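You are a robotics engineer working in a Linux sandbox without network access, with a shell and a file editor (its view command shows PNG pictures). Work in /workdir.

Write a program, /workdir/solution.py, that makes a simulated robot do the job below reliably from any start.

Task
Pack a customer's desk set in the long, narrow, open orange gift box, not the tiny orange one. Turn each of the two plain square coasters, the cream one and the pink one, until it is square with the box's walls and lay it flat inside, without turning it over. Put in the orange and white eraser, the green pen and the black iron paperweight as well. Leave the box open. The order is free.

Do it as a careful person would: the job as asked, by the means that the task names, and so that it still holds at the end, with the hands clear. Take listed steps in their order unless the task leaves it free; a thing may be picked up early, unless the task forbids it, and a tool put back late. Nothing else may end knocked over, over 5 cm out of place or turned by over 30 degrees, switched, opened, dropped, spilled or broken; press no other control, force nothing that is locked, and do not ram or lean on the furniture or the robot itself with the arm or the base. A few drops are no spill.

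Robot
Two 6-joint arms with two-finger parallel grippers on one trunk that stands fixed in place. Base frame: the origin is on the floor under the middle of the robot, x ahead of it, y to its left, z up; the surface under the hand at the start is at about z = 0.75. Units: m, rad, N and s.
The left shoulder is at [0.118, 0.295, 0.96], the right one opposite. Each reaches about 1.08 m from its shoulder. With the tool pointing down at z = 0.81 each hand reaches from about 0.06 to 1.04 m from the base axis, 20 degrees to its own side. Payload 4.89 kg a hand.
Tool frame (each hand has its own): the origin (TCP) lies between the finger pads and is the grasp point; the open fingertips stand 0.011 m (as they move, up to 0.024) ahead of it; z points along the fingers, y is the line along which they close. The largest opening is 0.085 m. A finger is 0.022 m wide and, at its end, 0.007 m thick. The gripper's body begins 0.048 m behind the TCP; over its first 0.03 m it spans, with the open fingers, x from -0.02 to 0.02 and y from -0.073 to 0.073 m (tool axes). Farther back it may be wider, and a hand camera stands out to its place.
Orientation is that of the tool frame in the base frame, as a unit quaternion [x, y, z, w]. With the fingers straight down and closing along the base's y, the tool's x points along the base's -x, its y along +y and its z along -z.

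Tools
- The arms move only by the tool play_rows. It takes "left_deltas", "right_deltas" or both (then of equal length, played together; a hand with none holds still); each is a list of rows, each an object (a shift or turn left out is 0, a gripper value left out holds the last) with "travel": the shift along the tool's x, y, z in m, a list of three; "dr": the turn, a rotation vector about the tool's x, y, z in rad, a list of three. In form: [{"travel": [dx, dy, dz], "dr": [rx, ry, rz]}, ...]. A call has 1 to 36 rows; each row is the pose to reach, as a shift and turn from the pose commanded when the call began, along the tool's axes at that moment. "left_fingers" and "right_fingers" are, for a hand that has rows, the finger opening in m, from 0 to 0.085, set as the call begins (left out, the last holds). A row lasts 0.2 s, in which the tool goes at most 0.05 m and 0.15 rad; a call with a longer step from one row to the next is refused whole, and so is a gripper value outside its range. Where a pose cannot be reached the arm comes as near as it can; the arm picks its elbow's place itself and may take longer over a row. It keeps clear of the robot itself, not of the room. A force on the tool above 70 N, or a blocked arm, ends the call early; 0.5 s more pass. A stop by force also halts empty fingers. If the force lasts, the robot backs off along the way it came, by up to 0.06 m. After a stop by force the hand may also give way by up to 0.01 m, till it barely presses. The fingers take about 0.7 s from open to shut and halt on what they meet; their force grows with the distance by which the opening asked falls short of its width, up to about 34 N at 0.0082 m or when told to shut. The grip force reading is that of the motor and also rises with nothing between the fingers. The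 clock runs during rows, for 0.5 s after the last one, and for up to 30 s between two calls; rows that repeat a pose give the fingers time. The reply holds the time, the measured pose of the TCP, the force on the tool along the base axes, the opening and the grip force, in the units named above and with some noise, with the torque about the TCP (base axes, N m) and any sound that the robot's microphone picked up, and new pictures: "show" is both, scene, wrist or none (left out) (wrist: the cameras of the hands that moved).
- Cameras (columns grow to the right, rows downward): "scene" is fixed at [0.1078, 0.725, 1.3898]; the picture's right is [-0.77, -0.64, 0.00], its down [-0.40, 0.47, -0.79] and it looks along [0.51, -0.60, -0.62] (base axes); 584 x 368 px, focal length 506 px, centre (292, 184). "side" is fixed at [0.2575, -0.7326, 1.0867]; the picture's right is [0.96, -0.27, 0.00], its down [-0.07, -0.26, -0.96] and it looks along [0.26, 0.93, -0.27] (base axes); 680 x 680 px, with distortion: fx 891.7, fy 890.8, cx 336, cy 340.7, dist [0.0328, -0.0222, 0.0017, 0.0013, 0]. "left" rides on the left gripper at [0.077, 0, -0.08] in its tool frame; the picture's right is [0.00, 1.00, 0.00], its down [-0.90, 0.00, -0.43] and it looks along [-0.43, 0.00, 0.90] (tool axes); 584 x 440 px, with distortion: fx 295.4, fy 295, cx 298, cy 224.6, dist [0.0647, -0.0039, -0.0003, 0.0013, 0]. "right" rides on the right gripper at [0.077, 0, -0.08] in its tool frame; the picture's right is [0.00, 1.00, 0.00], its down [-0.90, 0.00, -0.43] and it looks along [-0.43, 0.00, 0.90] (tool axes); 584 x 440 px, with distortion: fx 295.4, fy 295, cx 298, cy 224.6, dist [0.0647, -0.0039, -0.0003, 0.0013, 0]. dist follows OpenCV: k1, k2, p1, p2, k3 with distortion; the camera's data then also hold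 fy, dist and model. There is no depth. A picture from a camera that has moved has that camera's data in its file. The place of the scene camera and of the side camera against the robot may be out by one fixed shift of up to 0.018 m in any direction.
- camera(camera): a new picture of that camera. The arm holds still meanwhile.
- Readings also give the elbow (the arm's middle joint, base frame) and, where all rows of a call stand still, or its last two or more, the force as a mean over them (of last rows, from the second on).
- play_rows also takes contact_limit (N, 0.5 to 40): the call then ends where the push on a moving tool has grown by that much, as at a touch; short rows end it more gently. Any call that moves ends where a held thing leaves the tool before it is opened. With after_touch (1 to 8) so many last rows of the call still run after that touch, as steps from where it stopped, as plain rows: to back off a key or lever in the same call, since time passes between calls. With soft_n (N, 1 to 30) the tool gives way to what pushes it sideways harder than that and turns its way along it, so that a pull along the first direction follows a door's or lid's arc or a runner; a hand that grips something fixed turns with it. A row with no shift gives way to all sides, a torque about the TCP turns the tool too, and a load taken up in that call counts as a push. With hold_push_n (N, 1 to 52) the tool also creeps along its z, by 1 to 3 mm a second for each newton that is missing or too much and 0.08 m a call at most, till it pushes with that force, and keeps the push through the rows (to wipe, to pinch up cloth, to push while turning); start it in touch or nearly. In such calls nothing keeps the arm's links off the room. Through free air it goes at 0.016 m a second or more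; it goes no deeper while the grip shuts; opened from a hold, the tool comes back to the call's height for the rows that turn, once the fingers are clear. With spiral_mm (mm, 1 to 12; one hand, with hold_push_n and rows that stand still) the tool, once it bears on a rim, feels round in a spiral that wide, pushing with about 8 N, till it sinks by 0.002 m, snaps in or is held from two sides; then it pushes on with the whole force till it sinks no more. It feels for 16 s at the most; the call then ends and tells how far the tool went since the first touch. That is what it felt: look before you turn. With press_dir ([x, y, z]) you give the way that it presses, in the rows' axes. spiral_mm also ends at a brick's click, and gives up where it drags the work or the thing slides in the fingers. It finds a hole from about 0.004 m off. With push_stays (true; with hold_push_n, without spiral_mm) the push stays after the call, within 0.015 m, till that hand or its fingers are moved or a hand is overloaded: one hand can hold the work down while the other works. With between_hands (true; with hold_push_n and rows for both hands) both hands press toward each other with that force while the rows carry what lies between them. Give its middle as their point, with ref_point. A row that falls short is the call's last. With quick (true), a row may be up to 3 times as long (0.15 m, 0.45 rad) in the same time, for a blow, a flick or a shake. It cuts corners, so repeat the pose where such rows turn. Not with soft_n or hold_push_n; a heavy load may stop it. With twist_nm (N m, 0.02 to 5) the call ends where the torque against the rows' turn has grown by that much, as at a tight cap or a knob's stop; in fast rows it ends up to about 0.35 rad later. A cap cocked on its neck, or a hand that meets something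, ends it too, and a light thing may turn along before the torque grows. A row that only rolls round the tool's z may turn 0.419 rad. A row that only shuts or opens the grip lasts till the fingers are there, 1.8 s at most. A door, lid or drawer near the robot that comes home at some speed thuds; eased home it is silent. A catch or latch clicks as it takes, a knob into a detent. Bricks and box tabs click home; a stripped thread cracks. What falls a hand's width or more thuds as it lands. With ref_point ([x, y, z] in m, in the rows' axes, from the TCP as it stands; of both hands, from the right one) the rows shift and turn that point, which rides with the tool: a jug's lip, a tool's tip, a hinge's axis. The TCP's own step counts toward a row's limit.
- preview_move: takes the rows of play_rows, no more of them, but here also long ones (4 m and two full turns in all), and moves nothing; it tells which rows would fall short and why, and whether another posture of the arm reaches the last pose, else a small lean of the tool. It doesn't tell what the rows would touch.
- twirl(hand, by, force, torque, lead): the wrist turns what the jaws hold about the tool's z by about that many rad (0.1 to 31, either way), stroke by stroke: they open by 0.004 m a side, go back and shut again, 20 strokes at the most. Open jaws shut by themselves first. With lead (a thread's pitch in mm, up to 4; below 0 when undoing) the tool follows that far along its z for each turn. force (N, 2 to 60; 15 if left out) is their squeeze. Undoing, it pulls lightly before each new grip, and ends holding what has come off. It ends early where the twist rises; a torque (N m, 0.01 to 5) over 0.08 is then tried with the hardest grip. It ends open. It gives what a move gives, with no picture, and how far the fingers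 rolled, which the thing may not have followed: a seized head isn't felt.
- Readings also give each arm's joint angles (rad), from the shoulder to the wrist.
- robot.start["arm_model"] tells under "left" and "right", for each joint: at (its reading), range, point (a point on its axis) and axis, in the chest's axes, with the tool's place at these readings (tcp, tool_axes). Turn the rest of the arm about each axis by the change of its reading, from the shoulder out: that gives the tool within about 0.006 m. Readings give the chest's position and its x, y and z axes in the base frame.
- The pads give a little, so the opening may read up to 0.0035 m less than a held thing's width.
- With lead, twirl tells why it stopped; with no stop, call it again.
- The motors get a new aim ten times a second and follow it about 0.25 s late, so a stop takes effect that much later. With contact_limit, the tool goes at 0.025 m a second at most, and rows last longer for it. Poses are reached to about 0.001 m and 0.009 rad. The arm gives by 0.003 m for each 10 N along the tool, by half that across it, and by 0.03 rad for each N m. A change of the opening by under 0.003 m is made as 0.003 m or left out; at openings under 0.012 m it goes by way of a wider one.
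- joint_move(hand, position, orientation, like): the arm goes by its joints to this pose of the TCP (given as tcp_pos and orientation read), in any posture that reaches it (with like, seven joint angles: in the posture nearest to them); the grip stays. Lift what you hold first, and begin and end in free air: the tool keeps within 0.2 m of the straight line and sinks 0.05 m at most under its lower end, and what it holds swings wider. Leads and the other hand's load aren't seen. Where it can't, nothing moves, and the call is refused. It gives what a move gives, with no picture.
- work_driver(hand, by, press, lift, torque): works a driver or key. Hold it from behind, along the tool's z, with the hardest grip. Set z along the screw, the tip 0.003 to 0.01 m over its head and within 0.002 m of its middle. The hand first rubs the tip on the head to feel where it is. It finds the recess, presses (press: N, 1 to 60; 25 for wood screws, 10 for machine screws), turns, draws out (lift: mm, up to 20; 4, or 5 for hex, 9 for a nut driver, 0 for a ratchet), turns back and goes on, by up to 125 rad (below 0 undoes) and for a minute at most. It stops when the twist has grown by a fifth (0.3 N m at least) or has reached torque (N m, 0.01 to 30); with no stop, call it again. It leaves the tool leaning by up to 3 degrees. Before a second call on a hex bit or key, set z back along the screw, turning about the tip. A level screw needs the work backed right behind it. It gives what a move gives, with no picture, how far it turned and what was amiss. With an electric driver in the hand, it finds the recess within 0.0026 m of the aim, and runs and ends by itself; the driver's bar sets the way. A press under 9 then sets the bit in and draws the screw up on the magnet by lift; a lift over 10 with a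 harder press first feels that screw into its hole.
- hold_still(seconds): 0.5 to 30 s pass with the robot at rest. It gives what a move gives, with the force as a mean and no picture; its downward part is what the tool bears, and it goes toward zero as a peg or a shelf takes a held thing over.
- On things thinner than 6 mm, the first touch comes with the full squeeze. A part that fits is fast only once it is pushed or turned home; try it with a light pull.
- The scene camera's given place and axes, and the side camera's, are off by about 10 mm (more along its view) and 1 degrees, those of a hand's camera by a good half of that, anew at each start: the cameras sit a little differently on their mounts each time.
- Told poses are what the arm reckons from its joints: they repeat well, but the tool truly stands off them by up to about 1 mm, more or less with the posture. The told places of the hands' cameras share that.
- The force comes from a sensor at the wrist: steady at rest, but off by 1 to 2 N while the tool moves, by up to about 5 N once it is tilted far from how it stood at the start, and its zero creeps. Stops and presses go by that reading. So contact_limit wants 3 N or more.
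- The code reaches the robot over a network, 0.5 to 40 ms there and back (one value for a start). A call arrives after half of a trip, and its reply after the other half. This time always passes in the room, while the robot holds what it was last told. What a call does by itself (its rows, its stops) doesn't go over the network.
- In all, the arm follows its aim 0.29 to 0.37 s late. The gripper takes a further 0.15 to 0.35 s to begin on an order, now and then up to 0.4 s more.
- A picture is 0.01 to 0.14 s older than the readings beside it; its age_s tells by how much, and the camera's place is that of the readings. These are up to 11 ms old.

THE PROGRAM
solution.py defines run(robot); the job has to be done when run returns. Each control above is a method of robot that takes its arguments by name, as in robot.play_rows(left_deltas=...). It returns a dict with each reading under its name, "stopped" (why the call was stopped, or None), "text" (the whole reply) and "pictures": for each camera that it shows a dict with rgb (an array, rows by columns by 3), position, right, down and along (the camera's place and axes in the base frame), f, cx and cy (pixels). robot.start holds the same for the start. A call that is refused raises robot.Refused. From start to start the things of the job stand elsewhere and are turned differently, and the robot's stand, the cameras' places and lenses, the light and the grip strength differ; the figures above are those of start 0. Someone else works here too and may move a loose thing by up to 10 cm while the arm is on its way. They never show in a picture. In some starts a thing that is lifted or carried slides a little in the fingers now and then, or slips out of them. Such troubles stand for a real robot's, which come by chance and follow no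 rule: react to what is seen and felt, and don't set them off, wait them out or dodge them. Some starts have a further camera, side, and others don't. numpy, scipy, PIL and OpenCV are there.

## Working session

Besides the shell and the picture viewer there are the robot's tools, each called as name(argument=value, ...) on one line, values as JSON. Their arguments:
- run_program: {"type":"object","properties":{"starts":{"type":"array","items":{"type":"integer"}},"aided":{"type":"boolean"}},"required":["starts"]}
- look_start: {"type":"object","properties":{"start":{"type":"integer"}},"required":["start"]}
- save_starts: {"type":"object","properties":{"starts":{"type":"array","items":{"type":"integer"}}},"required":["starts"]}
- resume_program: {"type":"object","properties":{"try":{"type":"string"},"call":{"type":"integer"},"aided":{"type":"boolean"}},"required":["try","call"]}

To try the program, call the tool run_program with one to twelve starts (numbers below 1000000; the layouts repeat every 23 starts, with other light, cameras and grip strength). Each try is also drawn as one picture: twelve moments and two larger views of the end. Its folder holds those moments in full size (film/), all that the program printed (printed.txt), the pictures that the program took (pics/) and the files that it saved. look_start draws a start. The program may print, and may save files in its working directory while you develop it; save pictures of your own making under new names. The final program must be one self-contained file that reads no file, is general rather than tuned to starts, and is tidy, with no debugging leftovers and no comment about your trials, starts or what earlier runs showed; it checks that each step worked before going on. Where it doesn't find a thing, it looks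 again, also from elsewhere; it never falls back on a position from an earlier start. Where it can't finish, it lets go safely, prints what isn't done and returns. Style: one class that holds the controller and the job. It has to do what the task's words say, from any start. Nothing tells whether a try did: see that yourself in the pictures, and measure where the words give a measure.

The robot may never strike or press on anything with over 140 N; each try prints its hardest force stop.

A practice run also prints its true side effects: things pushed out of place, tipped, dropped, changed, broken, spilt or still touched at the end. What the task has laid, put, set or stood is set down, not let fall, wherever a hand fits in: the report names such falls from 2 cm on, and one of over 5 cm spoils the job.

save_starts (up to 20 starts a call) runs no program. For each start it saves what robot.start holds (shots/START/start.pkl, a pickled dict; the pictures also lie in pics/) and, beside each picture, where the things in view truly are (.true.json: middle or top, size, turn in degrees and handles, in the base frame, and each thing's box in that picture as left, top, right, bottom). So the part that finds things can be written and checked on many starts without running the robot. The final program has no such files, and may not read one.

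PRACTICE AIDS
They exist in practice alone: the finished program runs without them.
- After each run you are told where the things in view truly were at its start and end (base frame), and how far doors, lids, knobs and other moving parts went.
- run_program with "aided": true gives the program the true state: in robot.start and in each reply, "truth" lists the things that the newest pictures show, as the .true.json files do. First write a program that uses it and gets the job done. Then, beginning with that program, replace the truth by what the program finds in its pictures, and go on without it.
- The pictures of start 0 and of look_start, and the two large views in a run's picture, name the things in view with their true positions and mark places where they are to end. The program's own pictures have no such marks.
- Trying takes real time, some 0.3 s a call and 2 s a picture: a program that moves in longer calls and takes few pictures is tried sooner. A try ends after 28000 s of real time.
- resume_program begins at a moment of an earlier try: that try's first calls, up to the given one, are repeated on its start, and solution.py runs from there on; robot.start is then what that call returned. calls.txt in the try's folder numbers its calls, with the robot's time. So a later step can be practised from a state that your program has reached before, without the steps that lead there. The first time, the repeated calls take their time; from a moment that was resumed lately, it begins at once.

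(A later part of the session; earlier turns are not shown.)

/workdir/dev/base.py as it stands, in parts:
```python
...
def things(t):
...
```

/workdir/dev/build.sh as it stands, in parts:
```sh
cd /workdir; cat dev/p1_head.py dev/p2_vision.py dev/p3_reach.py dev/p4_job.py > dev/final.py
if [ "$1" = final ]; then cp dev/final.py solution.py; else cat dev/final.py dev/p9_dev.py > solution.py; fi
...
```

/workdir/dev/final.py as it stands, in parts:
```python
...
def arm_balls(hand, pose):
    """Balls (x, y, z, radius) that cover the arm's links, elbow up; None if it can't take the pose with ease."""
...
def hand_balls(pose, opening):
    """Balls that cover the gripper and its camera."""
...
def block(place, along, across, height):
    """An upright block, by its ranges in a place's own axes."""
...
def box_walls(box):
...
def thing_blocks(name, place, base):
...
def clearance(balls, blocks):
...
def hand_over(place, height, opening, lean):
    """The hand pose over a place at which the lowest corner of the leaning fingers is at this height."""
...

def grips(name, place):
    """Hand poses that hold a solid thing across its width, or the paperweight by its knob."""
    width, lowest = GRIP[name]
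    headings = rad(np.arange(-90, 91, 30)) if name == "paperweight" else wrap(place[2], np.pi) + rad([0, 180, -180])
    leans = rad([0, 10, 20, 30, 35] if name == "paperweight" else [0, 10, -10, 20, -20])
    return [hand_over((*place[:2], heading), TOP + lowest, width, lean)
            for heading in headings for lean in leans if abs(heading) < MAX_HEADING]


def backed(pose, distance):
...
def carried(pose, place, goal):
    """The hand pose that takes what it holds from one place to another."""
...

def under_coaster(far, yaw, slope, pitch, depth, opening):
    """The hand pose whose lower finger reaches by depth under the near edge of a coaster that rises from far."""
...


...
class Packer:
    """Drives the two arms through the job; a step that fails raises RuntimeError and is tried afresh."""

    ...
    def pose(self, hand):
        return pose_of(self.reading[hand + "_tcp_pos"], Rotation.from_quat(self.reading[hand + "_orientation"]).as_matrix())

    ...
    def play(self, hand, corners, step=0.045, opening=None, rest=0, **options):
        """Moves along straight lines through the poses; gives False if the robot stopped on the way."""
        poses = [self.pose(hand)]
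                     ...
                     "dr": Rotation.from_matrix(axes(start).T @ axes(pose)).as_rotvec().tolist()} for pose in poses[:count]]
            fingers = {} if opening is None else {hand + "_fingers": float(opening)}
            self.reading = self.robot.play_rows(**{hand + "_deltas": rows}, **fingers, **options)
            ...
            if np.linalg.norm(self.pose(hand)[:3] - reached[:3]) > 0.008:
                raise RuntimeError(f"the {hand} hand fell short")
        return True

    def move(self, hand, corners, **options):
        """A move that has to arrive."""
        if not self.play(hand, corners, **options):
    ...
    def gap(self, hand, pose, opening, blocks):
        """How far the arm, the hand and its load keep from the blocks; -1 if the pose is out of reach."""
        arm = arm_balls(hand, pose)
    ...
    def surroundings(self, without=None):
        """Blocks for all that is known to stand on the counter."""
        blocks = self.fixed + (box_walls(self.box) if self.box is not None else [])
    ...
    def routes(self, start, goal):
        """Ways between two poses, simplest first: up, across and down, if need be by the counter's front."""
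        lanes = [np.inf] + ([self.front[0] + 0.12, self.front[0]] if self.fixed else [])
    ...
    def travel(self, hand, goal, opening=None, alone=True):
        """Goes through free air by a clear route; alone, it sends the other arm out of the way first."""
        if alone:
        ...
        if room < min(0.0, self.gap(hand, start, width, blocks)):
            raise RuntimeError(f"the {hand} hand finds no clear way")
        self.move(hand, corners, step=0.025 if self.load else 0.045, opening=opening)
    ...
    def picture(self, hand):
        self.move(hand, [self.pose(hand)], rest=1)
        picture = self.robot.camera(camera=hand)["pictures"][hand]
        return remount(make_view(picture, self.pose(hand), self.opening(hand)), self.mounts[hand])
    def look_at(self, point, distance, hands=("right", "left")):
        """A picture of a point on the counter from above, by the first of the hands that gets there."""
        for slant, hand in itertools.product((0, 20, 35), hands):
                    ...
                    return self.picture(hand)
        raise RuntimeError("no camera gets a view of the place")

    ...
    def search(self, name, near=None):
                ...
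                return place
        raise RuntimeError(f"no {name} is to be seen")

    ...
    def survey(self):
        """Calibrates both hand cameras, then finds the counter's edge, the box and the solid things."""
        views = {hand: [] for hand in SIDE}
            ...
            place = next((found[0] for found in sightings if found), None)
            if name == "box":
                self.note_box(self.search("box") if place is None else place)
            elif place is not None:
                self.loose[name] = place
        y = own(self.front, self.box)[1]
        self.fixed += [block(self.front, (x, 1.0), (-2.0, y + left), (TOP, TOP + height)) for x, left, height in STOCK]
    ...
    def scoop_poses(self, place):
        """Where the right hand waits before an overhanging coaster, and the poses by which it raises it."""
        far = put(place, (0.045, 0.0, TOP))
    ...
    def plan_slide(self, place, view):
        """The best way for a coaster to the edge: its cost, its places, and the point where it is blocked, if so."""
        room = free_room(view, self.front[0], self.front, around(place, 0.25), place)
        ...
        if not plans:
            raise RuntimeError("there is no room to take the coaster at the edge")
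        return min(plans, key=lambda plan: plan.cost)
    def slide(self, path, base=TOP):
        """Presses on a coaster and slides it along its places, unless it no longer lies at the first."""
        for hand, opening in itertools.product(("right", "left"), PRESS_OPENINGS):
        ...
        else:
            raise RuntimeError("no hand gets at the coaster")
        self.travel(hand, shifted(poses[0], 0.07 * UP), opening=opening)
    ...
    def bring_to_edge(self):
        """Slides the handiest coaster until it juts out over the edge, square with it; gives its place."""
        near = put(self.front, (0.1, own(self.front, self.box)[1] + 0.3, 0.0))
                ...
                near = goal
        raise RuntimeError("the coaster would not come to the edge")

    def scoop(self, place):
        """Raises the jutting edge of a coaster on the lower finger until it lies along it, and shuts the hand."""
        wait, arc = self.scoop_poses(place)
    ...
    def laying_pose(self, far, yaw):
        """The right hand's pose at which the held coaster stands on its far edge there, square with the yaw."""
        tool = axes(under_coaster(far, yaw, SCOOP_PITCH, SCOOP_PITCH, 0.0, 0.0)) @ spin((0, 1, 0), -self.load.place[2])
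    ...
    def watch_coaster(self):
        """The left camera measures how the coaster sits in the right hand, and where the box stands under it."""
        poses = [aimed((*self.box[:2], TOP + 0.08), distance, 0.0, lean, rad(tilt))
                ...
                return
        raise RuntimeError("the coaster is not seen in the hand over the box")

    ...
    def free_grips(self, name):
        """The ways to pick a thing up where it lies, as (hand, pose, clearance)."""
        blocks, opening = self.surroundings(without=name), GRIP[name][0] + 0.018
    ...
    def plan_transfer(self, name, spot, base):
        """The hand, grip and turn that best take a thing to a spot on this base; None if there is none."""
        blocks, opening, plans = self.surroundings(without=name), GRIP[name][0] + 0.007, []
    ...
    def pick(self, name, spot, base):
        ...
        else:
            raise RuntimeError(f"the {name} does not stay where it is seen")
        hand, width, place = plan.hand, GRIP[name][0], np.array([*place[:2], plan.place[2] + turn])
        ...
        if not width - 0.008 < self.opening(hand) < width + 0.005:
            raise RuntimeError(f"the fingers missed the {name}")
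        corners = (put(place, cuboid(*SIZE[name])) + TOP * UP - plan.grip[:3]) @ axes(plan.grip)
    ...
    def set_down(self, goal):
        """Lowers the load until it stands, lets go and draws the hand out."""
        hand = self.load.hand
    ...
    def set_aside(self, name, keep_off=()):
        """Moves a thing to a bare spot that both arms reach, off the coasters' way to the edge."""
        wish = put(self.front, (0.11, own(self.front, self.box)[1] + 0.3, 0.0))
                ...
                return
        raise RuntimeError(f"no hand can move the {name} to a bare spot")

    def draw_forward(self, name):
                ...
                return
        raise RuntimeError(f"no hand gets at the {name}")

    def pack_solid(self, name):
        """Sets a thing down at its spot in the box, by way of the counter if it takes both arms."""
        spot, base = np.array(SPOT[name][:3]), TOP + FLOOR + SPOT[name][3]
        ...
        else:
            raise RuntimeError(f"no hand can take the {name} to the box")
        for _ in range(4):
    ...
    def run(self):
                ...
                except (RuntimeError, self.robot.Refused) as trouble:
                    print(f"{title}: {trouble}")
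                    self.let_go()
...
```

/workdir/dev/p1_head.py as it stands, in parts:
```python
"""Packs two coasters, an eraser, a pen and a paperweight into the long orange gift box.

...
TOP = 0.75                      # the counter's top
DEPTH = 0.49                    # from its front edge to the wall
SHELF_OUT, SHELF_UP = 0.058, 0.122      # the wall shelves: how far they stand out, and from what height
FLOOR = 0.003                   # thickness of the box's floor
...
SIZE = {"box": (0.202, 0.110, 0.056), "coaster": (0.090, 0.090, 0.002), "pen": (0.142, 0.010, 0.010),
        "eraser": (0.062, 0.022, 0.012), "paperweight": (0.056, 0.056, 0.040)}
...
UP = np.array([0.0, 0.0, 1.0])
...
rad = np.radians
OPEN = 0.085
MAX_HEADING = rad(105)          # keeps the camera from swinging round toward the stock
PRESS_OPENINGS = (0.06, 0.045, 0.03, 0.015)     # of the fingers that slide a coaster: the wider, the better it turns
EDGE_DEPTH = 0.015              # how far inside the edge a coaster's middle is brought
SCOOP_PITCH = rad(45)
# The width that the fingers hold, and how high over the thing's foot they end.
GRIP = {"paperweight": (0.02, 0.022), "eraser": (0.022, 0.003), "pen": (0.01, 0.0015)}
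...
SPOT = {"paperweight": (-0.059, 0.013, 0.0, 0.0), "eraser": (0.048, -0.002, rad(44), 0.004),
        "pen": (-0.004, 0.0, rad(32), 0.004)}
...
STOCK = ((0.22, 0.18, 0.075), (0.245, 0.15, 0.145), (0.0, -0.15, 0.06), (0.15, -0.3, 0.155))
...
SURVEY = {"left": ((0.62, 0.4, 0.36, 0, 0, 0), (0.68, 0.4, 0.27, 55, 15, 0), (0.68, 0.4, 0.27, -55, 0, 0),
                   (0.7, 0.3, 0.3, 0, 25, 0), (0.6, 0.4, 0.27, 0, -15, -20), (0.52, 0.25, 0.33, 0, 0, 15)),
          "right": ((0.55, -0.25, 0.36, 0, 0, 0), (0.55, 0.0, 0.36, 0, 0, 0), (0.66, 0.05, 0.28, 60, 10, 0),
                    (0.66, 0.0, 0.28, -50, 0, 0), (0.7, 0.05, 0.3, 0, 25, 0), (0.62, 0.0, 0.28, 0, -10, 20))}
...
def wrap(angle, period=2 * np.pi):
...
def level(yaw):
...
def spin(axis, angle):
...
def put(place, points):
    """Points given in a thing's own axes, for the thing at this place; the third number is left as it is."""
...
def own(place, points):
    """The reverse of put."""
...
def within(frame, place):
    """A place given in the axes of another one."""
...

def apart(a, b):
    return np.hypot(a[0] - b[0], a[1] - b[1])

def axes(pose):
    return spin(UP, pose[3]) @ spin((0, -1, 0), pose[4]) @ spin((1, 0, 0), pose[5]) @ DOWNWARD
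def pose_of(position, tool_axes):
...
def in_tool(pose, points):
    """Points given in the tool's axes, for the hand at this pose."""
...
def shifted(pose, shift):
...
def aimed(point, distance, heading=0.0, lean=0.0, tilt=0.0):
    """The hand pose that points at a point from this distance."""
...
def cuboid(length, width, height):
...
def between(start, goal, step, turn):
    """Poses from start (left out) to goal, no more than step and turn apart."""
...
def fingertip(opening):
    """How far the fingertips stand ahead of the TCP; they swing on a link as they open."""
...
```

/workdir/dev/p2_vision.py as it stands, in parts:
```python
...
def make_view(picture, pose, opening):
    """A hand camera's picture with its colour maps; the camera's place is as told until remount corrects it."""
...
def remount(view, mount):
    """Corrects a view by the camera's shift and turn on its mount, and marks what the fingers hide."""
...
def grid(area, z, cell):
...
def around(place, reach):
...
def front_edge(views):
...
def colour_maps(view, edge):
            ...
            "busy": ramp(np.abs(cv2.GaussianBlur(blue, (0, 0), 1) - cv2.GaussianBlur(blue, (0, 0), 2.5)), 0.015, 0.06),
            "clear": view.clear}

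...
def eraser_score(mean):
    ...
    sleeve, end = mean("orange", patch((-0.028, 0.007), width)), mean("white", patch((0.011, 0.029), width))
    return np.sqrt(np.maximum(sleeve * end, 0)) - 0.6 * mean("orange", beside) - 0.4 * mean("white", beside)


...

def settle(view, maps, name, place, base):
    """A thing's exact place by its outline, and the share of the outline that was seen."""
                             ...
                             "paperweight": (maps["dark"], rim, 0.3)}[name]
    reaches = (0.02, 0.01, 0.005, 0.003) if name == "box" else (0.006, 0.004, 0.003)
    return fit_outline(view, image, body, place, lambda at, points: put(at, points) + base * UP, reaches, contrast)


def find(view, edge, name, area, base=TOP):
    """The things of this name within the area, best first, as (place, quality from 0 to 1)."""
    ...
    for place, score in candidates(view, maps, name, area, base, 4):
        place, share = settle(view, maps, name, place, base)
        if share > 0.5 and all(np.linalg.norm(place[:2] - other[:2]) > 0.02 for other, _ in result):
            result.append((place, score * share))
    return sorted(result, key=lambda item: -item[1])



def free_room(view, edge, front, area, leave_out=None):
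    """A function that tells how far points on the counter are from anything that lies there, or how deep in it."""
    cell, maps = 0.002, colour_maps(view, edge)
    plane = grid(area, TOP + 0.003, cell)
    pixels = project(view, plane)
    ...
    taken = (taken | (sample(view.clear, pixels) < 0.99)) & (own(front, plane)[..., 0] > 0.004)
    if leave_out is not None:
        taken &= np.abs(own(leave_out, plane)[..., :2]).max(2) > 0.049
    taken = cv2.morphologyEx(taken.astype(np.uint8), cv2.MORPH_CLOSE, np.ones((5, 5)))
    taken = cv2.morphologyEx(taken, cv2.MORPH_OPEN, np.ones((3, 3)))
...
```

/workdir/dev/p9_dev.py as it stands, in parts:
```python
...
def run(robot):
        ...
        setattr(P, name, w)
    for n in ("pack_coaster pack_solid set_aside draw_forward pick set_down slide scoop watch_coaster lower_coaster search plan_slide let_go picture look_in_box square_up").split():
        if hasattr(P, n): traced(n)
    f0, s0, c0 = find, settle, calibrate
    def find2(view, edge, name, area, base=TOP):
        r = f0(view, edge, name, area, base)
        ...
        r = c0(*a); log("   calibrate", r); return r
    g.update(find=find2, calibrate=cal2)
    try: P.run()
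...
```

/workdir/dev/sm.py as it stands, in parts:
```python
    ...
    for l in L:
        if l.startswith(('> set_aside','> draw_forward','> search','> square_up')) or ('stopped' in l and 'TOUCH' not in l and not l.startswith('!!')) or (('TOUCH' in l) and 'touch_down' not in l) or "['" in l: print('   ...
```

View /workdir/dev/v.jpg

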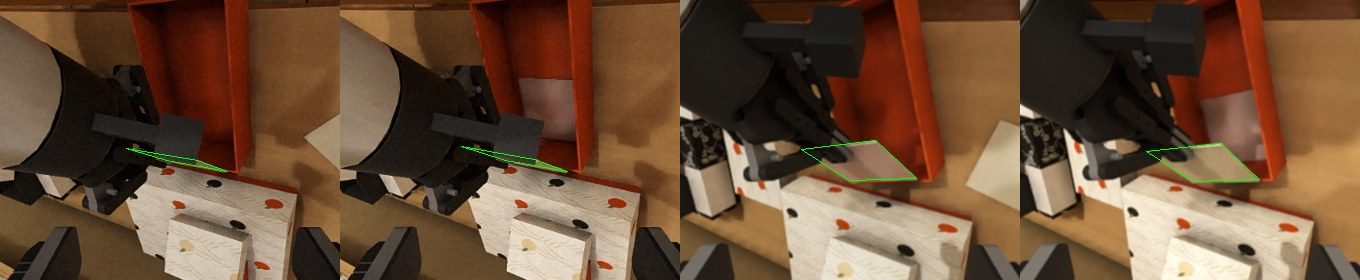

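```bash
cd /workdir/dev; cp p4_job.py p4_old.py; python3 - <<'E'
def sub(f,a,b):
    s=open(f).read(); assert s.count(a)==1,(f,a,s.count(a)); open(f,'w').write(s.replace(a,b))
sub('p1_head.py','PRESS_OPENINGS = (0.06, 0.045, 0.03, 0.015)     # of the fingers that slide a coaster: the wider, the better it turns\n','')
sub('p1_head.py','SCOOP_PITCH = rad(45)\n','TURN_RATE = 5.0                 # a pressed coaster only turns while it slides, by this many rad a metre\nSCOOP_PITCH = rad(45)\n')
sub('p1_head.py','''def apart(a, b):''','''def relative(frame, place):
    """The reverse of within."""
    return own(frame, place) - [0.0, 0.0, frame[2]]


def apart(a, b):''')
sub('p2_vision.py','''    return np.sqrt(np.maximum(sleeve * end, 0)) - 0.6 * mean("orange", beside) - 0.4 * mean("white", beside)
''','''    lighter = mean("light", patch((0.011, 0.029), width)) - mean("light", patch((-0.052, -0.034), width))
    return (np.sqrt(np.maximum(sleeve * end, 0)) - 0.6 * mean("orange", beside) - 0.4 * mean("white", beside)
            - 0.1 * ramp(-lighter, -0.1, 0.1))
''')
sub('p2_vision.py','''            "clear": view.clear}''','''            "light": view.light - light, "clear": view.clear}''')
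sub('p2_vision.py','''def settle(view, maps, name, place, base):''','''def settle(view, maps, name, place, base, reaches=(0.006, 0.004, 0.003)):''')
sub('p2_vision.py','''    reaches = (0.02, 0.01, 0.005, 0.003) if name == "box" else (0.006, 0.004, 0.003)
''','')
sub('p2_vision.py','''def find(view, edge, name, area, base=TOP):''','''def find(view, edge, name, area, base):''')
sub('p2_vision.py','''        place, share = settle(view, maps, name, place, base)
        if share > 0.5 and all(np.linalg.norm(place[:2] - other[:2]) > 0.02 for other, _ in result):
''','''        if name == "box":
            place, _ = settle(view, maps, name, place, base, (0.02, 0.01))
        place, share = settle(view, maps, name, place, base)
        if all(apart(place, other) > 0.02 for other, _ in result):
''')
sub('p2_vision.py','''    return sorted(result, key=lambda item: -item[1])


''','''    return sorted(result, key=lambda item: -item[1])

''')
sub('p2_vision.py','''def free_room(view, edge, front, area, leave_out=None):
    """A function that tells how far points on the counter are from anything that lies there, or how deep in it."""
    cell, maps = 0.002, colour_maps(view, edge)
''','''def free_room(view, front, area, name=None, place=None):
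    """A function that tells how far points are from whatever lies on the counter, bar the thing named at its place."""
    cell, maps = 0.002, colour_maps(view, front[0])
''')
sub('p2_vision.py','''    if leave_out is not None:
        taken &= np.abs(own(leave_out, plane)[..., :2]).max(2) > 0.049
''','''    if name:
        taken &= ~covers(name, place, plane, 0.004)
''')
sub('p1_head.py','''def axes(pose):''','''def covers(name, place, points, margin=0.0):
    """Whether points lie, seen from above, on a thing at this place."""
    return (np.abs(own(place, points)[..., :2]) < np.array(SIZE[name][:2]) / 2 + margin).all(-1)


def axes(pose):''')
sub('p3_reach.py','''def grips(name, place):
    """Hand poses that hold a solid thing across its width, or the paperweight by its knob."""
    width, lowest = GRIP[name]
''','''def grips(name, place, base):
    """Hand poses that hold a solid thing across its width, or the paperweight by its knob."""
    width, lowest = GRIP[name]
    offsets = {"pen": (0.0, 0.025, -0.025), "eraser": (0.0, 0.012, -0.012), "paperweight": (0.0,)}[name]
''')
sub('p3_reach.py','''    return [hand_over((*place[:2], heading), TOP + lowest, width, lean)
            for heading in headings for lean in leans if abs(heading) < MAX_HEADING]
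''','''    return [hand_over((*put(place, (offset, 0.0, 0.0))[:2], heading), base + lowest, width, lean)
            for offset, heading, lean in itertools.product(offsets, headings, leans) if abs(heading) < MAX_HEADING]
''')
sub('p3_reach.py','''def under_coaster(''','''def in_hand(pose, place, points):
    """Points of a coaster that lies at this place between the fingers: x along them, y across."""
    return in_tool(pose, put(place, points)[..., [1, 2, 0]])


def under_coaster(''')
E
cat > p4_job.py <<'E'


# ---------------------------------------------------------------- the job

class Packer:
    """Drives the two arms through the job; a step that fails raises RuntimeError and is tried afresh."""

    def __init__(self, robot):
        self.robot = robot
        self.reading = robot.start
        self.mounts = {hand: np.zeros(6) for hand in SIDE}
        self.front = None       # a place on the counter's front edge, turned toward the wall
        self.fixed = []         # blocks that stand for the furniture and the stock
        self.box = None         # its place, with x along the way in which the coasters go in
        self.loose = {}         # where the solid things were last seen before they are packed
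        self.packed = {}        # and where in the box they lie afterwards
        self.coasters = 0       # how many lie in the box
        self.load = None        # what a hand holds
        self.lost = {}          # where things went missing from the hand

    # ------------------------------------------------------------ moving

    def pose(self, hand):
        return pose_of(self.reading[hand + "_tcp_pos"], Rotation.from_quat(self.reading[hand + "_orientation"]).as_matrix())

    def opening(self, hand):
        return float(np.clip(self.reading[hand + "_width"], 0, OPEN))

    def play(self, hand, corners, step=0.045, opening=None, rest=0, **options):
        """Moves along straight lines through the poses; gives False if the robot stopped on the way."""
        poses = [self.pose(hand)]
        for corner in corners:
            poses += between(poses[-1], corner, step, min(0.13, 4 * step))
        poses = poses[1:] + poses[-1:] * rest
        while poses:
            start, count = self.pose(hand), 20 if len(poses) > 22 else len(poses)
            rows = [{"travel": ((pose[:3] - start[:3]) @ axes(start)).tolist(),
                     "dr": Rotation.from_matrix(axes(start).T @ axes(pose)).as_rotvec().tolist()} for pose in poses[:count]]
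            fingers = {} if opening is None else {hand + "_fingers": float(opening)}
            self.reading = self.robot.play_rows(**{hand + "_deltas": rows}, **fingers, **options)
            self.check_load()
            reached, poses, opening = poses[count - 1], poses[count:], None
            if self.reading["stopped"]:
                return False
            if np.linalg.norm(self.pose(hand)[:3] - reached[:3]) > 0.008:
                raise RuntimeError(f"the {hand} hand fell short")
        return True

    def check_load(self):
        load = self.load
        if load and self.opening(load.hand) < load.width / 2:
            self.lost[load.name], self.load = in_tool(self.pose(load.hand), load.corners.mean(0)), None
            raise RuntimeError(f"the {load.name} is gone from the fingers")

    def move(self, hand, corners, **options):
        """A move that has to arrive."""
        if not self.play(hand, corners, **options):
            raise RuntimeError(f"the {hand} hand was {self.reading['stopped']}")

    def lower(self, hand, goal, early, late):
        """Lowers the hand, gently from early over the goal to late under it; tells whether it touched there."""
        self.move(hand, [shifted(goal, early * UP)], step=0.01, contact_limit=5)
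        return not self.play(hand, [shifted(goal, -late * UP)], step=0.002, contact_limit=3)

    def touch_down(self, hand, goal, early, late):
        if not self.lower(hand, goal, early, late):
            raise RuntimeError(f"the {hand} hand felt nothing under it")

    def rise(self, hand, height, **options):
        self.move(hand, [shifted(self.pose(hand), height * UP)], step=0.015, **options)

    def fingers(self, hand, opening):
        self.move(hand, [self.pose(hand)], opening=opening)

    def holds(self, hand):
        return self.load is not None and self.load.hand == hand

    def gap(self, hand, pose, opening, blocks):
        """How far the arm, the hand and its load keep from the blocks; -1 if the pose is out of reach."""
        arm = arm_balls(hand, pose)
        if arm is None:
            return -1.0
        balls = [arm, hand_balls(pose, opening)]
        if self.holds(hand):
            balls.append(np.column_stack([in_tool(pose, self.load.corners), np.zeros(len(self.load.corners))]))
        return clearance(np.vstack(balls), blocks)

    def surroundings(self, without=None):
        """Blocks for all that is known to stand on the counter."""
        blocks = self.fixed + (box_walls(self.box) if self.box is not None else [])
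        for name, place in self.loose.items():
            blocks += thing_blocks(name, place, self.ground(place)) if name != without else []
        for name, spot in self.packed.items():
            blocks += thing_blocks(name, within(self.box, spot), TOP + FLOOR + 0.004)
        return blocks

    def routes(self, start, goal):
        """Ways between two poses, simplest first: up, across and down, if need be by the counter's front."""
        lanes = [np.inf] + ([self.front[0] + 0.12, self.front[0]] if self.fixed else [])
        for lane, rise in itertools.product(lanes, (0.0, 0.03, None, 0.07, 0.15)):
            ends = [end if rise is None else shifted(end, (max(start[2], goal[2]) + rise - end[2]) * UP) for end in (start, goal)]
            vias = [np.array([min(end[0], lane), *end[1:]]) for end in ends]
            corners = [start, ends[0], *vias, ends[1], goal]
            yield [b for a, b in zip(corners, corners[1:]) if np.abs(b - a).max() > 1e-4] or [goal]

    def travel(self, hand, goal, opening=None, alone=True):
        """Goes through free air by a clear route; alone, it sends the other arm out of the way first."""
        if alone:
            self.park("left" if hand == "right" else "right")
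        opening = None if self.holds(hand) else opening
        start, blocks, width = self.pose(hand), self.surroundings(), max(self.opening(hand), opening or 0.0)
        enough, tried = min(0.012, max(0.0, self.gap(hand, goal, width, blocks) - 0.002)), []
        for corners in self.routes(start, goal):
            poses = [pose for a, b in zip([start] + corners, corners) for pose in between(a, b, 0.02, 0.1)]
            tried.append((min(self.gap(hand, pose, width, blocks) for pose in poses), corners))
            if tried[-1][0] >= enough:
                break
        room, corners = max(tried, key=lambda route: route[0])
        if room < min(0.0, self.gap(hand, start, width, blocks)):
            raise RuntimeError(f"the {hand} hand finds no clear way")
        self.move(hand, corners, step=0.025 if self.holds(hand) else 0.045, opening=opening)

    def park(self, hand):
        goal = np.array([0.4, 0.65 * SIDE[hand], 1.1, 0.0, 0.0, 0.0])
        if np.linalg.norm(self.pose(hand)[:3] - goal[:3]) > 0.02:
            self.travel(hand, goal, alone=False)

    # ------------------------------------------------------------ looking

    def picture(self, hand):
        self.move(hand, [self.pose(hand)], rest=1)
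        picture = self.robot.camera(camera=hand)["pictures"][hand]
        return remount(make_view(picture, self.pose(hand), self.opening(hand)), self.mounts[hand])

    def look_at(self, point, distance, hands=("right", "left")):
        """A picture of a point on the counter from above, by the first of the hands that gets there."""
        for slant, hand, lean in itertools.product((0, 20, 35), hands, (-10, 5, 20, 35)):
            pose = aimed((*point[:2], TOP), distance, 0.0, rad(lean), -SIDE[hand] * rad(slant))
            if self.gap(hand, pose, OPEN, self.surroundings()) > 0.025:
                self.travel(hand, pose, opening=OPEN)
                return self.picture(hand)
        raise RuntimeError("no camera gets a view of the place")

    def see(self, view, name, area, least=0.5, base=TOP):
        """The places of such things within the area, best first; coasters in the box count only on its floor."""
        area = (max(area[0], self.front[0] - 0.07), min(area[1], self.front[0] + DEPTH), *area[2:])
        found = [place for place, quality in find(view, self.front[0], name, area, base) if quality > least]
        return [place for place in found if name != "coaster" or self.in_box(place) == (base > TOP)]

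    def in_box(self, place):
        return self.box is not None and covers("box", self.box, place)

    def ground(self, place):
        return TOP + FLOOR * self.in_box(place)

    def search(self, name, near=None):
        """Looks for a thing near a place and all over the counter, and then again from nearer."""
        points = [] if near is None else [near]
        points += [put(self.front, (x, y, 0)) for x in (0.1, 0.3) for y in (0.0, 0.25, -0.25, 0.5)]
        for (distance, least), point in itertools.product(((0.26, 0.5), (0.18, 0.3)), points):
            try:
                view = self.look_at(point, distance, ("left", "right") if point[1] > 0.15 else ("right", "left"))
            except RuntimeError:
                continue
            for place in self.see(view, name, around(point, 0.3), least):
                return place
        raise RuntimeError(f"no {name} is to be seen")

    def note_box(self, place):
        facing = rad(80) if self.box is None else self.box[2]
        self.box = np.array([*place[:2], facing + wrap(place[2] - facing, np.pi)])

    def box_stays(self, view):
        """Whether the part of the box that a view shows is where it was."""
        place, share = settle(view, colour_maps(view, self.front[0]), "box", self.box, TOP)
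        return share > 0.28 and apart(place, self.box) < 0.005

    def look_in_box(self):
        """Finds the box anew and gives a picture from right over it."""
        for _ in range(3):
            box, view = self.box, self.look_at(self.box, 0.22)
            found = self.see(view, "box", around(box, 0.25))
            self.note_box(found[0] if found else self.search("box", box))
            if found and apart(box, self.box) < 0.03:
                break
        return view

    def survey(self):
        """Calibrates both hand cameras, then finds the counter's edge, the box and the solid things."""
        views, matches = {hand: [] for hand in SIDE}, {}
        for shift in (0.0, -0.05, 0.05):
            for hand in SIDE:
                for x, y, distance, *angles in SURVEY[hand]:
                    self.travel(hand, aimed((x - abs(shift), y + shift, TOP), distance, *rad(angles)), opening=OPEN)
                    views[hand].append(self.picture(hand))
                middle = np.mean([point[1] for point in SURVEY[hand]])
                self.mounts[hand], matches[hand] = calibrate(views[hand], (0.38, 0.92, middle - 0.38, middle + 0.38))
            corrected = [remount(view, self.mounts[hand]) for hand in ("right", "left") for view in views[hand]]
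            edge = front_edge(corrected)
            if edge is not None and min(matches.values()) > 100:
                break
        else:
            raise RuntimeError("the cameras do not make out the counter")
        self.front, wide = np.array([edge[0], 0.0, -np.arctan(edge[1])]), (-2.0, 2.0)
        self.fixed = [block((0, 0, 0), (-0.15, 0.15), (-0.52, 0.52), (0.7, 0.8)),
                      block(self.front, (DEPTH - 0.005, 1.0), wide, (TOP, 2.0)),
                      block(self.front, (DEPTH - SHELF_OUT - 0.004, 1.0), wide, (TOP + SHELF_UP, 2.0))]
        for name in ("box", *GRIP):
            sightings = (self.see(view, name, around(view.eye, 0.4)) for view in corrected[::1 if name == "box" else -1])
            place = next((found[0] for found in sightings if found), None)
            if name == "box":
                self.note_box(self.search("box") if place is None else place)
            elif place is not None:
                self.loose[name] = place
        y = own(self.front, self.box)[1]
        self.fixed += [block(self.front, (x, 1.0), (-2.0, y + left), (TOP, TOP + height)) for x, left, height in STOCK]

    # ------------------------------------------------------------ the coasters

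    def scoop_poses(self, place):
        """Where the right hand waits before an overhanging coaster, and the poses by which it raises it."""
        far = put(place, (0.045, 0.0, TOP))
        last = np.arcsin(np.sin(SCOOP_PITCH) - 0.018 * np.cos(SCOOP_PITCH) / 0.09)
        arc = [under_coaster(far, place[2], slope, SCOOP_PITCH, 0.02, 0.036) for slope in np.linspace(-0.02, last, 8)]
        return shifted(arc[0], -0.03 * level(place[2])), arc

    def can_scoop(self, place):
        """Whether a coaster juts out far enough and squarely, with room for the hand."""
        (depth, _, yaw), (wait, arc) = relative(self.front, place), self.scoop_poses(place)
        return (EDGE_DEPTH - 0.009 < depth < EDGE_DEPTH + 0.005 and abs(yaw) < rad(15)
                and min(self.gap("right", pose, 0.036, self.surroundings()) for pose in (wait, arc[0], arc[-1])) > 0.01)

    def plan_slide(self, place, view):
        """The best way for a coaster to the edge: its cost, its places, and the point where it is blocked, if so."""
        room = free_room(view, self.front, around(place, 0.25), "coaster", place)
        rim = np.array([(a, b, 0) for a in np.linspace(-1, 1, 13) for b in np.linspace(-1, 1, 13) if max(abs(a), abs(b)) == 1])
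        start, plans = relative(self.front, place), []
        for aside in np.arange(-0.14, 0.141, 0.01):
            goal = np.array([EDGE_DEPTH, start[1] + aside, 0.0])
            if not all(self.can_scoop(within(self.front, goal + [0, slack, 0])) for slack in (-0.012, 0.012)):
                continue
            for (out, across), turn in itertools.product(((0.5, 0.5), (0.0, 1.0)), (0.5, 0.0, 1.0)):
                via = np.maximum(start + (goal - start) * [out, across, turn], [0.03, -np.inf, -np.inf])
                path = [within(self.front, corner) for corner in (start, via, goal)]
                legs = list(zip(path, path[1:]))
                points = np.array([put(step, rim * 0.045) for leg in legs for step in np.linspace(*leg, 12)])
                free = np.where(covers("coaster", place, points, 0.005), 1.0, room(points))
                unturned = sum(max(abs(a[2] - b[2]) - TURN_RATE * apart(a, b), 0) for a, b in legs)
                cost = (sum(apart(*leg) for leg in legs) + 20 * max(0.012 - free.min(), 0) + max(goal[1] - 0.12, 0)
                        + 0.5 * max(unturned - 0.05, 0))
                worst = points[np.unravel_index(free.argmin(), free.shape)]
                plans.append(SimpleNamespace(cost=cost, path=path, blocked=worst if free.min() < -0.001 else None))
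        return min(plans, key=lambda plan: plan.cost, default=None)

    def slide(self, path):
        """Presses on a coaster and slides it along its places, unless it no longer lies at the first."""
        for opening, hand in itertools.product((0.036, 0.012), ("right", "left")):
            poses = [np.array([*put(place, (0.015, 0.0, TOP + 0.002 + fingertip(opening))), place[2], 0, 0]) for place in path]
            if min(self.gap(hand, pose, opening, self.surroundings()) for pose in poses) > 0.002:
                break
        else:
            raise RuntimeError("no hand gets at the coaster")
        self.travel(hand, shifted(poses[0], 0.07 * UP), opening=opening)
        self.touch_down(hand, poses[0], 0.012, 0.008)
        view = self.picture(hand)
        place, share = settle(view, colour_maps(view, self.front[0]), "coaster", path[0], TOP)
        if share > 0.4 and apart(place, path[0]) < 0.008:
            self.play(hand, [self.pose(hand)], rest=2, hold_push_n=6)
            poses = [shifted(pose, (self.pose(hand)[2] - pose[2]) * UP) for pose in poses[1:]]
            self.play(hand, poses, step=0.008, rest=1, hold_push_n=6)
        self.rise(hand, 0.07)

    def bring_to_edge(self):
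        """Slides the handiest coaster until it juts out over the edge, square with it; gives its place."""
        near = self.lost.pop("coaster", put(self.front, (0.1, own(self.front, self.box)[1] + 0.3, 0.0)))
        for _ in range(10):
            view = self.look_at(near, 0.22)
            places = [np.array([*place[:2], self.front[2] + wrap(place[2] - self.front[2], np.pi / 2)])
                      for place in self.see(view, "coaster", around(near, 0.25))]
            if not places:
                near = self.search("coaster")
                continue
            ready = [place for place in places if self.can_scoop(place)]
            plans = [] if ready else [plan for place in places if (plan := self.plan_slide(place, view))]
            if not ready and not plans:
                raise RuntimeError("there is no room to take the coaster at the edge")
            plan = min(plans, key=lambda plan: plan.cost, default=None)
            place = ready[0] if ready else plan.path[0]
            if apart(place, near) > 0.12:
                near = place
            elif ready:
                return place
            elif blockers := [name for name, other in self.loose.items()
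                              if plan.blocked is not None and covers(name, other, plan.blocked, 0.025)]:
                self.set_aside(blockers[0], keep_off=places)
            else:
                self.slide(plan.path)
                near = plan.path[-1]
        raise RuntimeError("the coaster would not come to the edge")

    def scoop(self, place):
        """Raises the jutting edge of a coaster on the lower finger until it lies along it, and shuts the hand."""
        wait, arc = self.scoop_poses(place)
        self.travel("right", shifted(wait, 0.1 * UP), opening=0.036)
        self.move("right", [wait], step=0.02)
        self.move("right", arc[:1], step=0.005, contact_limit=4)
        self.move("right", arc[1:], step=0.01)
        self.fingers("right", 0.0)
        self.load = SimpleNamespace(hand="right", name="coaster", width=SIZE["coaster"][2], origin=place)
        self.note_coaster(np.array([0.051, 0.0, 0.0]))
        self.check_load()
        lifted = shifted(self.pose("right"), 0.01 * UP + 0.005 * level(place[2]))
        inward = shifted(lifted, 0.01 * UP + 0.025 * level(place[2]))
        clear = self.gap("right", inward, 0.0, self.surroundings()) > 0.005
        self.move("right", [lifted, inward] if clear else [lifted], step=0.012)

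    def note_coaster(self, place):
        """Keeps how the coaster sits between the fingers."""
        self.load.place, self.load.corners = place, put(place, cuboid(*SIZE["coaster"]))[:, [1, 2, 0]]

    def laying_pose(self, far, yaw):
        """The right hand's pose at which the held coaster stands on its far edge there, square with the yaw."""
        tool = axes(under_coaster(far, yaw, SCOOP_PITCH, SCOOP_PITCH, 0.0, 0.0)) @ spin((0, 1, 0), -self.load.place[2])
        return pose_of(far - tool @ put(self.load.place, (0.045, 0.0, 0.0))[[1, 2, 0]], tool)

    def watch_coaster(self):
        """The left camera measures how the coaster sits in the right hand, and where the box stands under it."""
        held = self.pose("right")
        middle = in_hand(held, self.load.place, np.zeros(3))

        def facing(pose):
            sight = middle - in_tool(pose, (0.077, 0.0, -0.08))
            return min(abs(sight @ axes(held)[:, 1]) / np.linalg.norm(sight), 0.65)

        poses = [aimed(middle - 0.02 * UP, distance, 0.0, rad(lean), rad(tilt))
                 for lean, distance, tilt in itertools.product((0, -20, 15, -35), (0.24, 0.3), (-30, -45))]
        poses = [pose for pose in poses if self.gap("left", pose, OPEN, self.surroundings()) > 0.025]
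        for pose in sorted(poses, key=facing, reverse=True)[:3]:
            self.travel("left", pose, opening=OPEN, alone=False)
            view = self.picture("left")
            place, share = fit_outline(view, -view.warm, cuboid(*SIZE["coaster"]) - 0.001 * UP, self.load.place,
                                       lambda at, points: in_hand(held, at, points), (0.02, 0.012, 0.006, 0.003, 0.003), 0.06)
            boxes = self.see(view, "box", around(self.box, 0.25), 0.3)
            if share > 0.55 and boxes:
                self.note_coaster(place)
                self.note_box(boxes[0])
                return
        raise RuntimeError("the coaster is not seen in the hand over the box")

    def stand_coaster(self):
        """Stands the held coaster on its far edge near the box's far end; gives the middle of that edge."""
        for _ in range(4):
            hover = self.laying_pose(put(self.box, (0.04, 0.0, TOP + 0.072)), self.box[2])
            self.travel("right", hover, alone=False)
            self.watch_coaster()
            aligned = self.laying_pose(put(self.box, (0.04, 0.0, TOP + 0.072)), self.box[2])
            if apart(hover, aligned) < 0.02:
                far = put(self.box, (0.09, 0.0, TOP + FLOOR + 0.001 + self.coasters * SIZE["coaster"][2]))
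                self.move("right", [aligned], step=0.01)
                goal = self.laying_pose(far, self.box[2])
                if (self.play("right", [shifted(goal, 0.012 * UP)], step=0.01, contact_limit=5)
                        and self.lower("right", goal, 0.012, 0.01) and self.box_stays(self.picture("left"))):
                    return far
                self.move("right", [aligned], step=0.015)
        raise RuntimeError("the coaster does not go into the box")

    def lay_coaster(self, far, yaw):
        """Opens the hand round a coaster that stands on its far edge, and lets it down on the lower finger."""
        depth = fingertip(0.0) + 0.044 - self.load.place[0]
        self.fingers("right", 0.03)
        self.load = None
        aside = own((*far[:2], yaw), self.pose("right")[:3])[1] * level(yaw + np.pi / 2)
        arc = [under_coaster(far + aside, yaw, rad(35 - 29 * share), rad(45 + 25 * share), depth + (0.004 - depth) * share, 0.03)
               for share in np.linspace(0, 1, 10)[1:]]
        self.play("right", arc, contact_limit=5)
        self.play("right", [shifted(self.pose("right"), -0.012 * level(yaw))], contact_limit=5)
        self.rise("right", 0.08, contact_limit=8)

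    def coaster_went_in(self):
        """Whether the coaster that last left the hand lies flat in the box."""
        near = self.lost.get("coaster")
        if near is None or not covers("box", self.box, near, 0.06):
            return False
        view = self.look_in_box()
        beside = [place for place in self.see(view, "coaster", around(near, 0.2)) if apart(place, near) < 0.1]
        if beside or not self.see(view, "coaster", around(self.box, 0.17), 0.3, TOP + FLOOR):
            return False
        del self.lost["coaster"]
        self.coasters += 1
        return True

    def pack_coaster(self):
        """Lays a coaster flat in the box's far half."""
        if self.coaster_went_in():
            return
        self.scoop(self.bring_to_edge())
        far = self.stand_coaster()
        self.lost["coaster"] = far - 0.045 * level(self.box[2])
        self.lay_coaster(far, self.box[2])
        if not self.coaster_went_in():
            raise RuntimeError("the coaster is not seen flat in the box")

    # ------------------------------------------------------------ the solid things

    def free_grips(self, name):
        """The ways to pick a thing up where it lies, as (hand, pose, clearance)."""
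        place, blocks, opening = self.loose[name], self.surroundings(without=name), GRIP[name][0] + 0.018
        ways = [(hand, grip, min(self.gap(hand, backed(grip, 0.1), OPEN, blocks), self.gap(hand, grip, opening, blocks),
                                 self.gap(hand, backed(grip, 0.04), opening, blocks)))
                for hand in SIDE for grip in grips(name, place, self.ground(place))]
        return [way for way in ways if way[2] > 0.003]

    def plan_transfer(self, name, spot, base, room=None):
        """The hand, grip and turn that best take a thing to a spot on this base; None if there is none."""
        place, blocks, width, plans = self.loose[name], self.surroundings(without=name), GRIP[name][0], []
        turns = rad([0, 180] if self.in_box(spot) and name != "paperweight" else np.arange(0, 360, 30))
        fingertips = np.array([[(x, y * (width / 2 + 0.014), 0.02) for x in (-0.011, 0, 0.011) for y in (1, -1)]])
        for (hand, grip, picking), turn in itertools.product(self.free_grips(name), turns):
            plan = SimpleNamespace(hand=hand, grip=grip, place=place, ground=self.ground(place), turn=turn)
            goal = self.setting_pose(plan, spot, base)
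            if abs(goal[3]) < MAX_HEADING:
                free = min(picking, *(self.gap(hand, shifted(goal, up * UP), width + 0.007, blocks) for up in (0, 0.02, 0.07)))
                effort = (0.006 * abs(grip[4]) + 0.0005 * (abs(grip[3]) + abs(goal[3]))
                          + 0.2 * apart(in_tool(grip, (0, 0, fingertip(width) - 0.005)), place))
                if room and name != "paperweight":
                    effort += np.clip(0.002 - room(in_tool(grip, fingertips)).min(), 0, 0.004) * 4
                plans += [(min(free, 0.009) - effort, plan)] if free > 0.003 else []
        return max(plans, key=lambda item: item[0])[1] if plans else None

    @staticmethod
    def setting_pose(plan, spot, base):
        return shifted(carried(plan.grip, plan.place, spot + [0, 0, plan.turn]), (base - plan.ground) * UP)

    def plan_closely(self, name, spot, base):
        """Plans a transfer by a close look at the thing; None if no one hand does it."""
        for _ in range(5):
            plan = self.plan_transfer(name, spot, base)
            if plan is None:
                return None
            self.travel(plan.hand, backed(plan.grip, 0.1), opening=OPEN)
            view = self.picture(plan.hand)
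            found = self.see(view, name, around(plan.place, 0.2), 0.25, plan.ground)
            self.loose[name] = found[0] if found else self.search(name, plan.place)
            if found and apart(found[0], plan.place) < 0.02:
                return self.plan_transfer(name, spot, base, free_room(view, self.front, around(found[0], 0.1), name, found[0]))
        raise RuntimeError(f"the {name} does not stay where it is seen")

    def pick(self, name, plan):
        hand, width = plan.hand, GRIP[name][0]
        self.lost[name] = self.loose.pop(name)
        if np.abs(backed(plan.grip, 0.1) - self.pose(hand)).max() > 0.05:
            self.travel(hand, backed(plan.grip, 0.1), opening=OPEN)
        self.move(hand, [backed(plan.grip, 0.04)], step=0.01, opening=width + 0.018)
        if self.lower(hand, plan.grip, 0.009, 0.0):
            self.rise(hand, 0.001)
        self.fingers(hand, 0.0)
        if not width / 2 < self.opening(hand) < width + 0.005:
            raise RuntimeError(f"the fingers missed the {name}")
        corners = (put(plan.place, cuboid(*SIZE[name])) + plan.ground * UP - self.pose(hand)[:3]) @ axes(plan.grip)
        self.load = SimpleNamespace(hand=hand, name=name, width=self.opening(hand), corners=corners, origin=plan.grip)
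        self.move(hand, [backed(plan.grip, 0.05)], step=0.012)

    def set_down(self, goal):
        """Lowers the load until it stands, lets go and draws the hand out."""
        hand = self.load.hand
        self.touch_down(hand, goal, 0.02, 0.012)
        self.rise(hand, 0.001, opening=self.load.width + 0.008, rest=4)
        self.lost[self.load.name], self.load = goal[:3], None
        self.rise(hand, 0.07, contact_limit=8)

    def set_aside(self, name, keep_off=()):
        """Moves a thing to a bare spot that both arms reach, off the coasters' way to the edge."""
        wish = put(self.front, (0.11, own(self.front, self.box)[1] + 0.3, 0.0))
        room = free_room(self.look_at(wish, 0.34), self.front, around(wish, 0.35))
        spots = put(self.front, grid((0.08, 0.32, wish[1] - 0.2, wish[1] + 0.35), 0.0, 0.01))
        spots = spots[room(spots) > SIZE[name][0] / 2 + 0.015]
        for coaster in keep_off:
            spots = spots[(np.abs(spots[:, 1] - coaster[1]) > 0.13) | (spots[:, 0] > coaster[0] + 0.13)]
        for spot in sorted(spots, key=lambda spot: apart(spot, wish))[:60:6]:
            if plan := self.plan_closely(name, spot, TOP):
                self.pick(name, plan)
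                goal = self.setting_pose(plan, spot, TOP)
                self.travel(plan.hand, shifted(goal, 0.04 * UP))
                self.set_down(goal)
                self.loose[name] = spot + [0, 0, plan.turn]
                return
        raise RuntimeError(f"no hand can move the {name} to a bare spot")

    def draw_forward(self, name):
        """Rakes a thing that lies too near the shelves a little way toward the robot with the fingertips."""
        place = self.loose[name]
        reach = np.abs(own(self.front, put(place, cuboid(*SIZE[name]))) - own(self.front, place))[:, 0].max()
        behind = put((*place[:2], self.front[2]), (reach + 0.024, 0.0, self.front[2]))
        for hand, lean in itertools.product(SIDE, rad([35, 42])):
            start = hand_over(behind, TOP + 0.002, 0.02, lean)
            way = [backed(start, 0.1), backed(start, 0.03), start, shifted(start, -0.04 * level(behind[2]))]
            if min(self.gap(hand, pose, 0.02, self.surroundings(without=name)) for pose in way) > 0.003:
                self.travel(hand, way[0], opening=0.02)
                self.move(hand, way[1:2], step=0.02)
                self.play(hand, way[2:], contact_limit=6)
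                self.rise(hand, 0.05)
                self.loose[name] = self.search(name, place)
                return
        raise RuntimeError(f"no hand gets at the {name}")

    def carry_to_box(self, plan, spot, base):
        """Brings the load over its spot in the box, wherever that stands by now; gives the pose to set it down."""
        for _ in range(3):
            goal = self.setting_pose(plan, within(self.box, spot), base)
            self.travel(plan.hand, shifted(goal, 0.07 * UP))
            if self.box_stays(self.picture(plan.hand)):
                return goal
            box, view = self.box, self.look_at(self.box + [0.05, 0, 0], 0.26, [plan.hand])
            for place in self.see(view, "box", around(box, 0.25), 0.3)[:1]:
                self.note_box(place)
                if apart(box, place) < 0.005:
                    goal = self.setting_pose(plan, within(self.box, spot), base)
                    self.travel(plan.hand, shifted(goal, 0.07 * UP))
                    return goal
        raise RuntimeError("the box is not seen under the hand")

    def check_solids(self):
        """Looks into the box and strikes off what is not seen at its spot."""
        view = self.look_in_box()
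        maps = colour_maps(view, self.front[0])
        for name, spot in list(self.packed.items()):
            found = candidates(view, maps, name, around(self.box, 0.17), TOP + FLOOR, 4)
            if not any(apart(place, within(self.box, spot)) < 0.03 for place, _ in found):
                del self.packed[name]

    def pack_solid(self, name):
        """Sets a thing down at its spot in the box, by way of the counter if it takes both arms."""
        spot, base = np.array(SPOT[name][:3]), TOP + FLOOR + SPOT[name][3]
        if name not in self.loose:
            self.loose[name] = self.search(name, self.lost.get(name))
        for _ in range(5):
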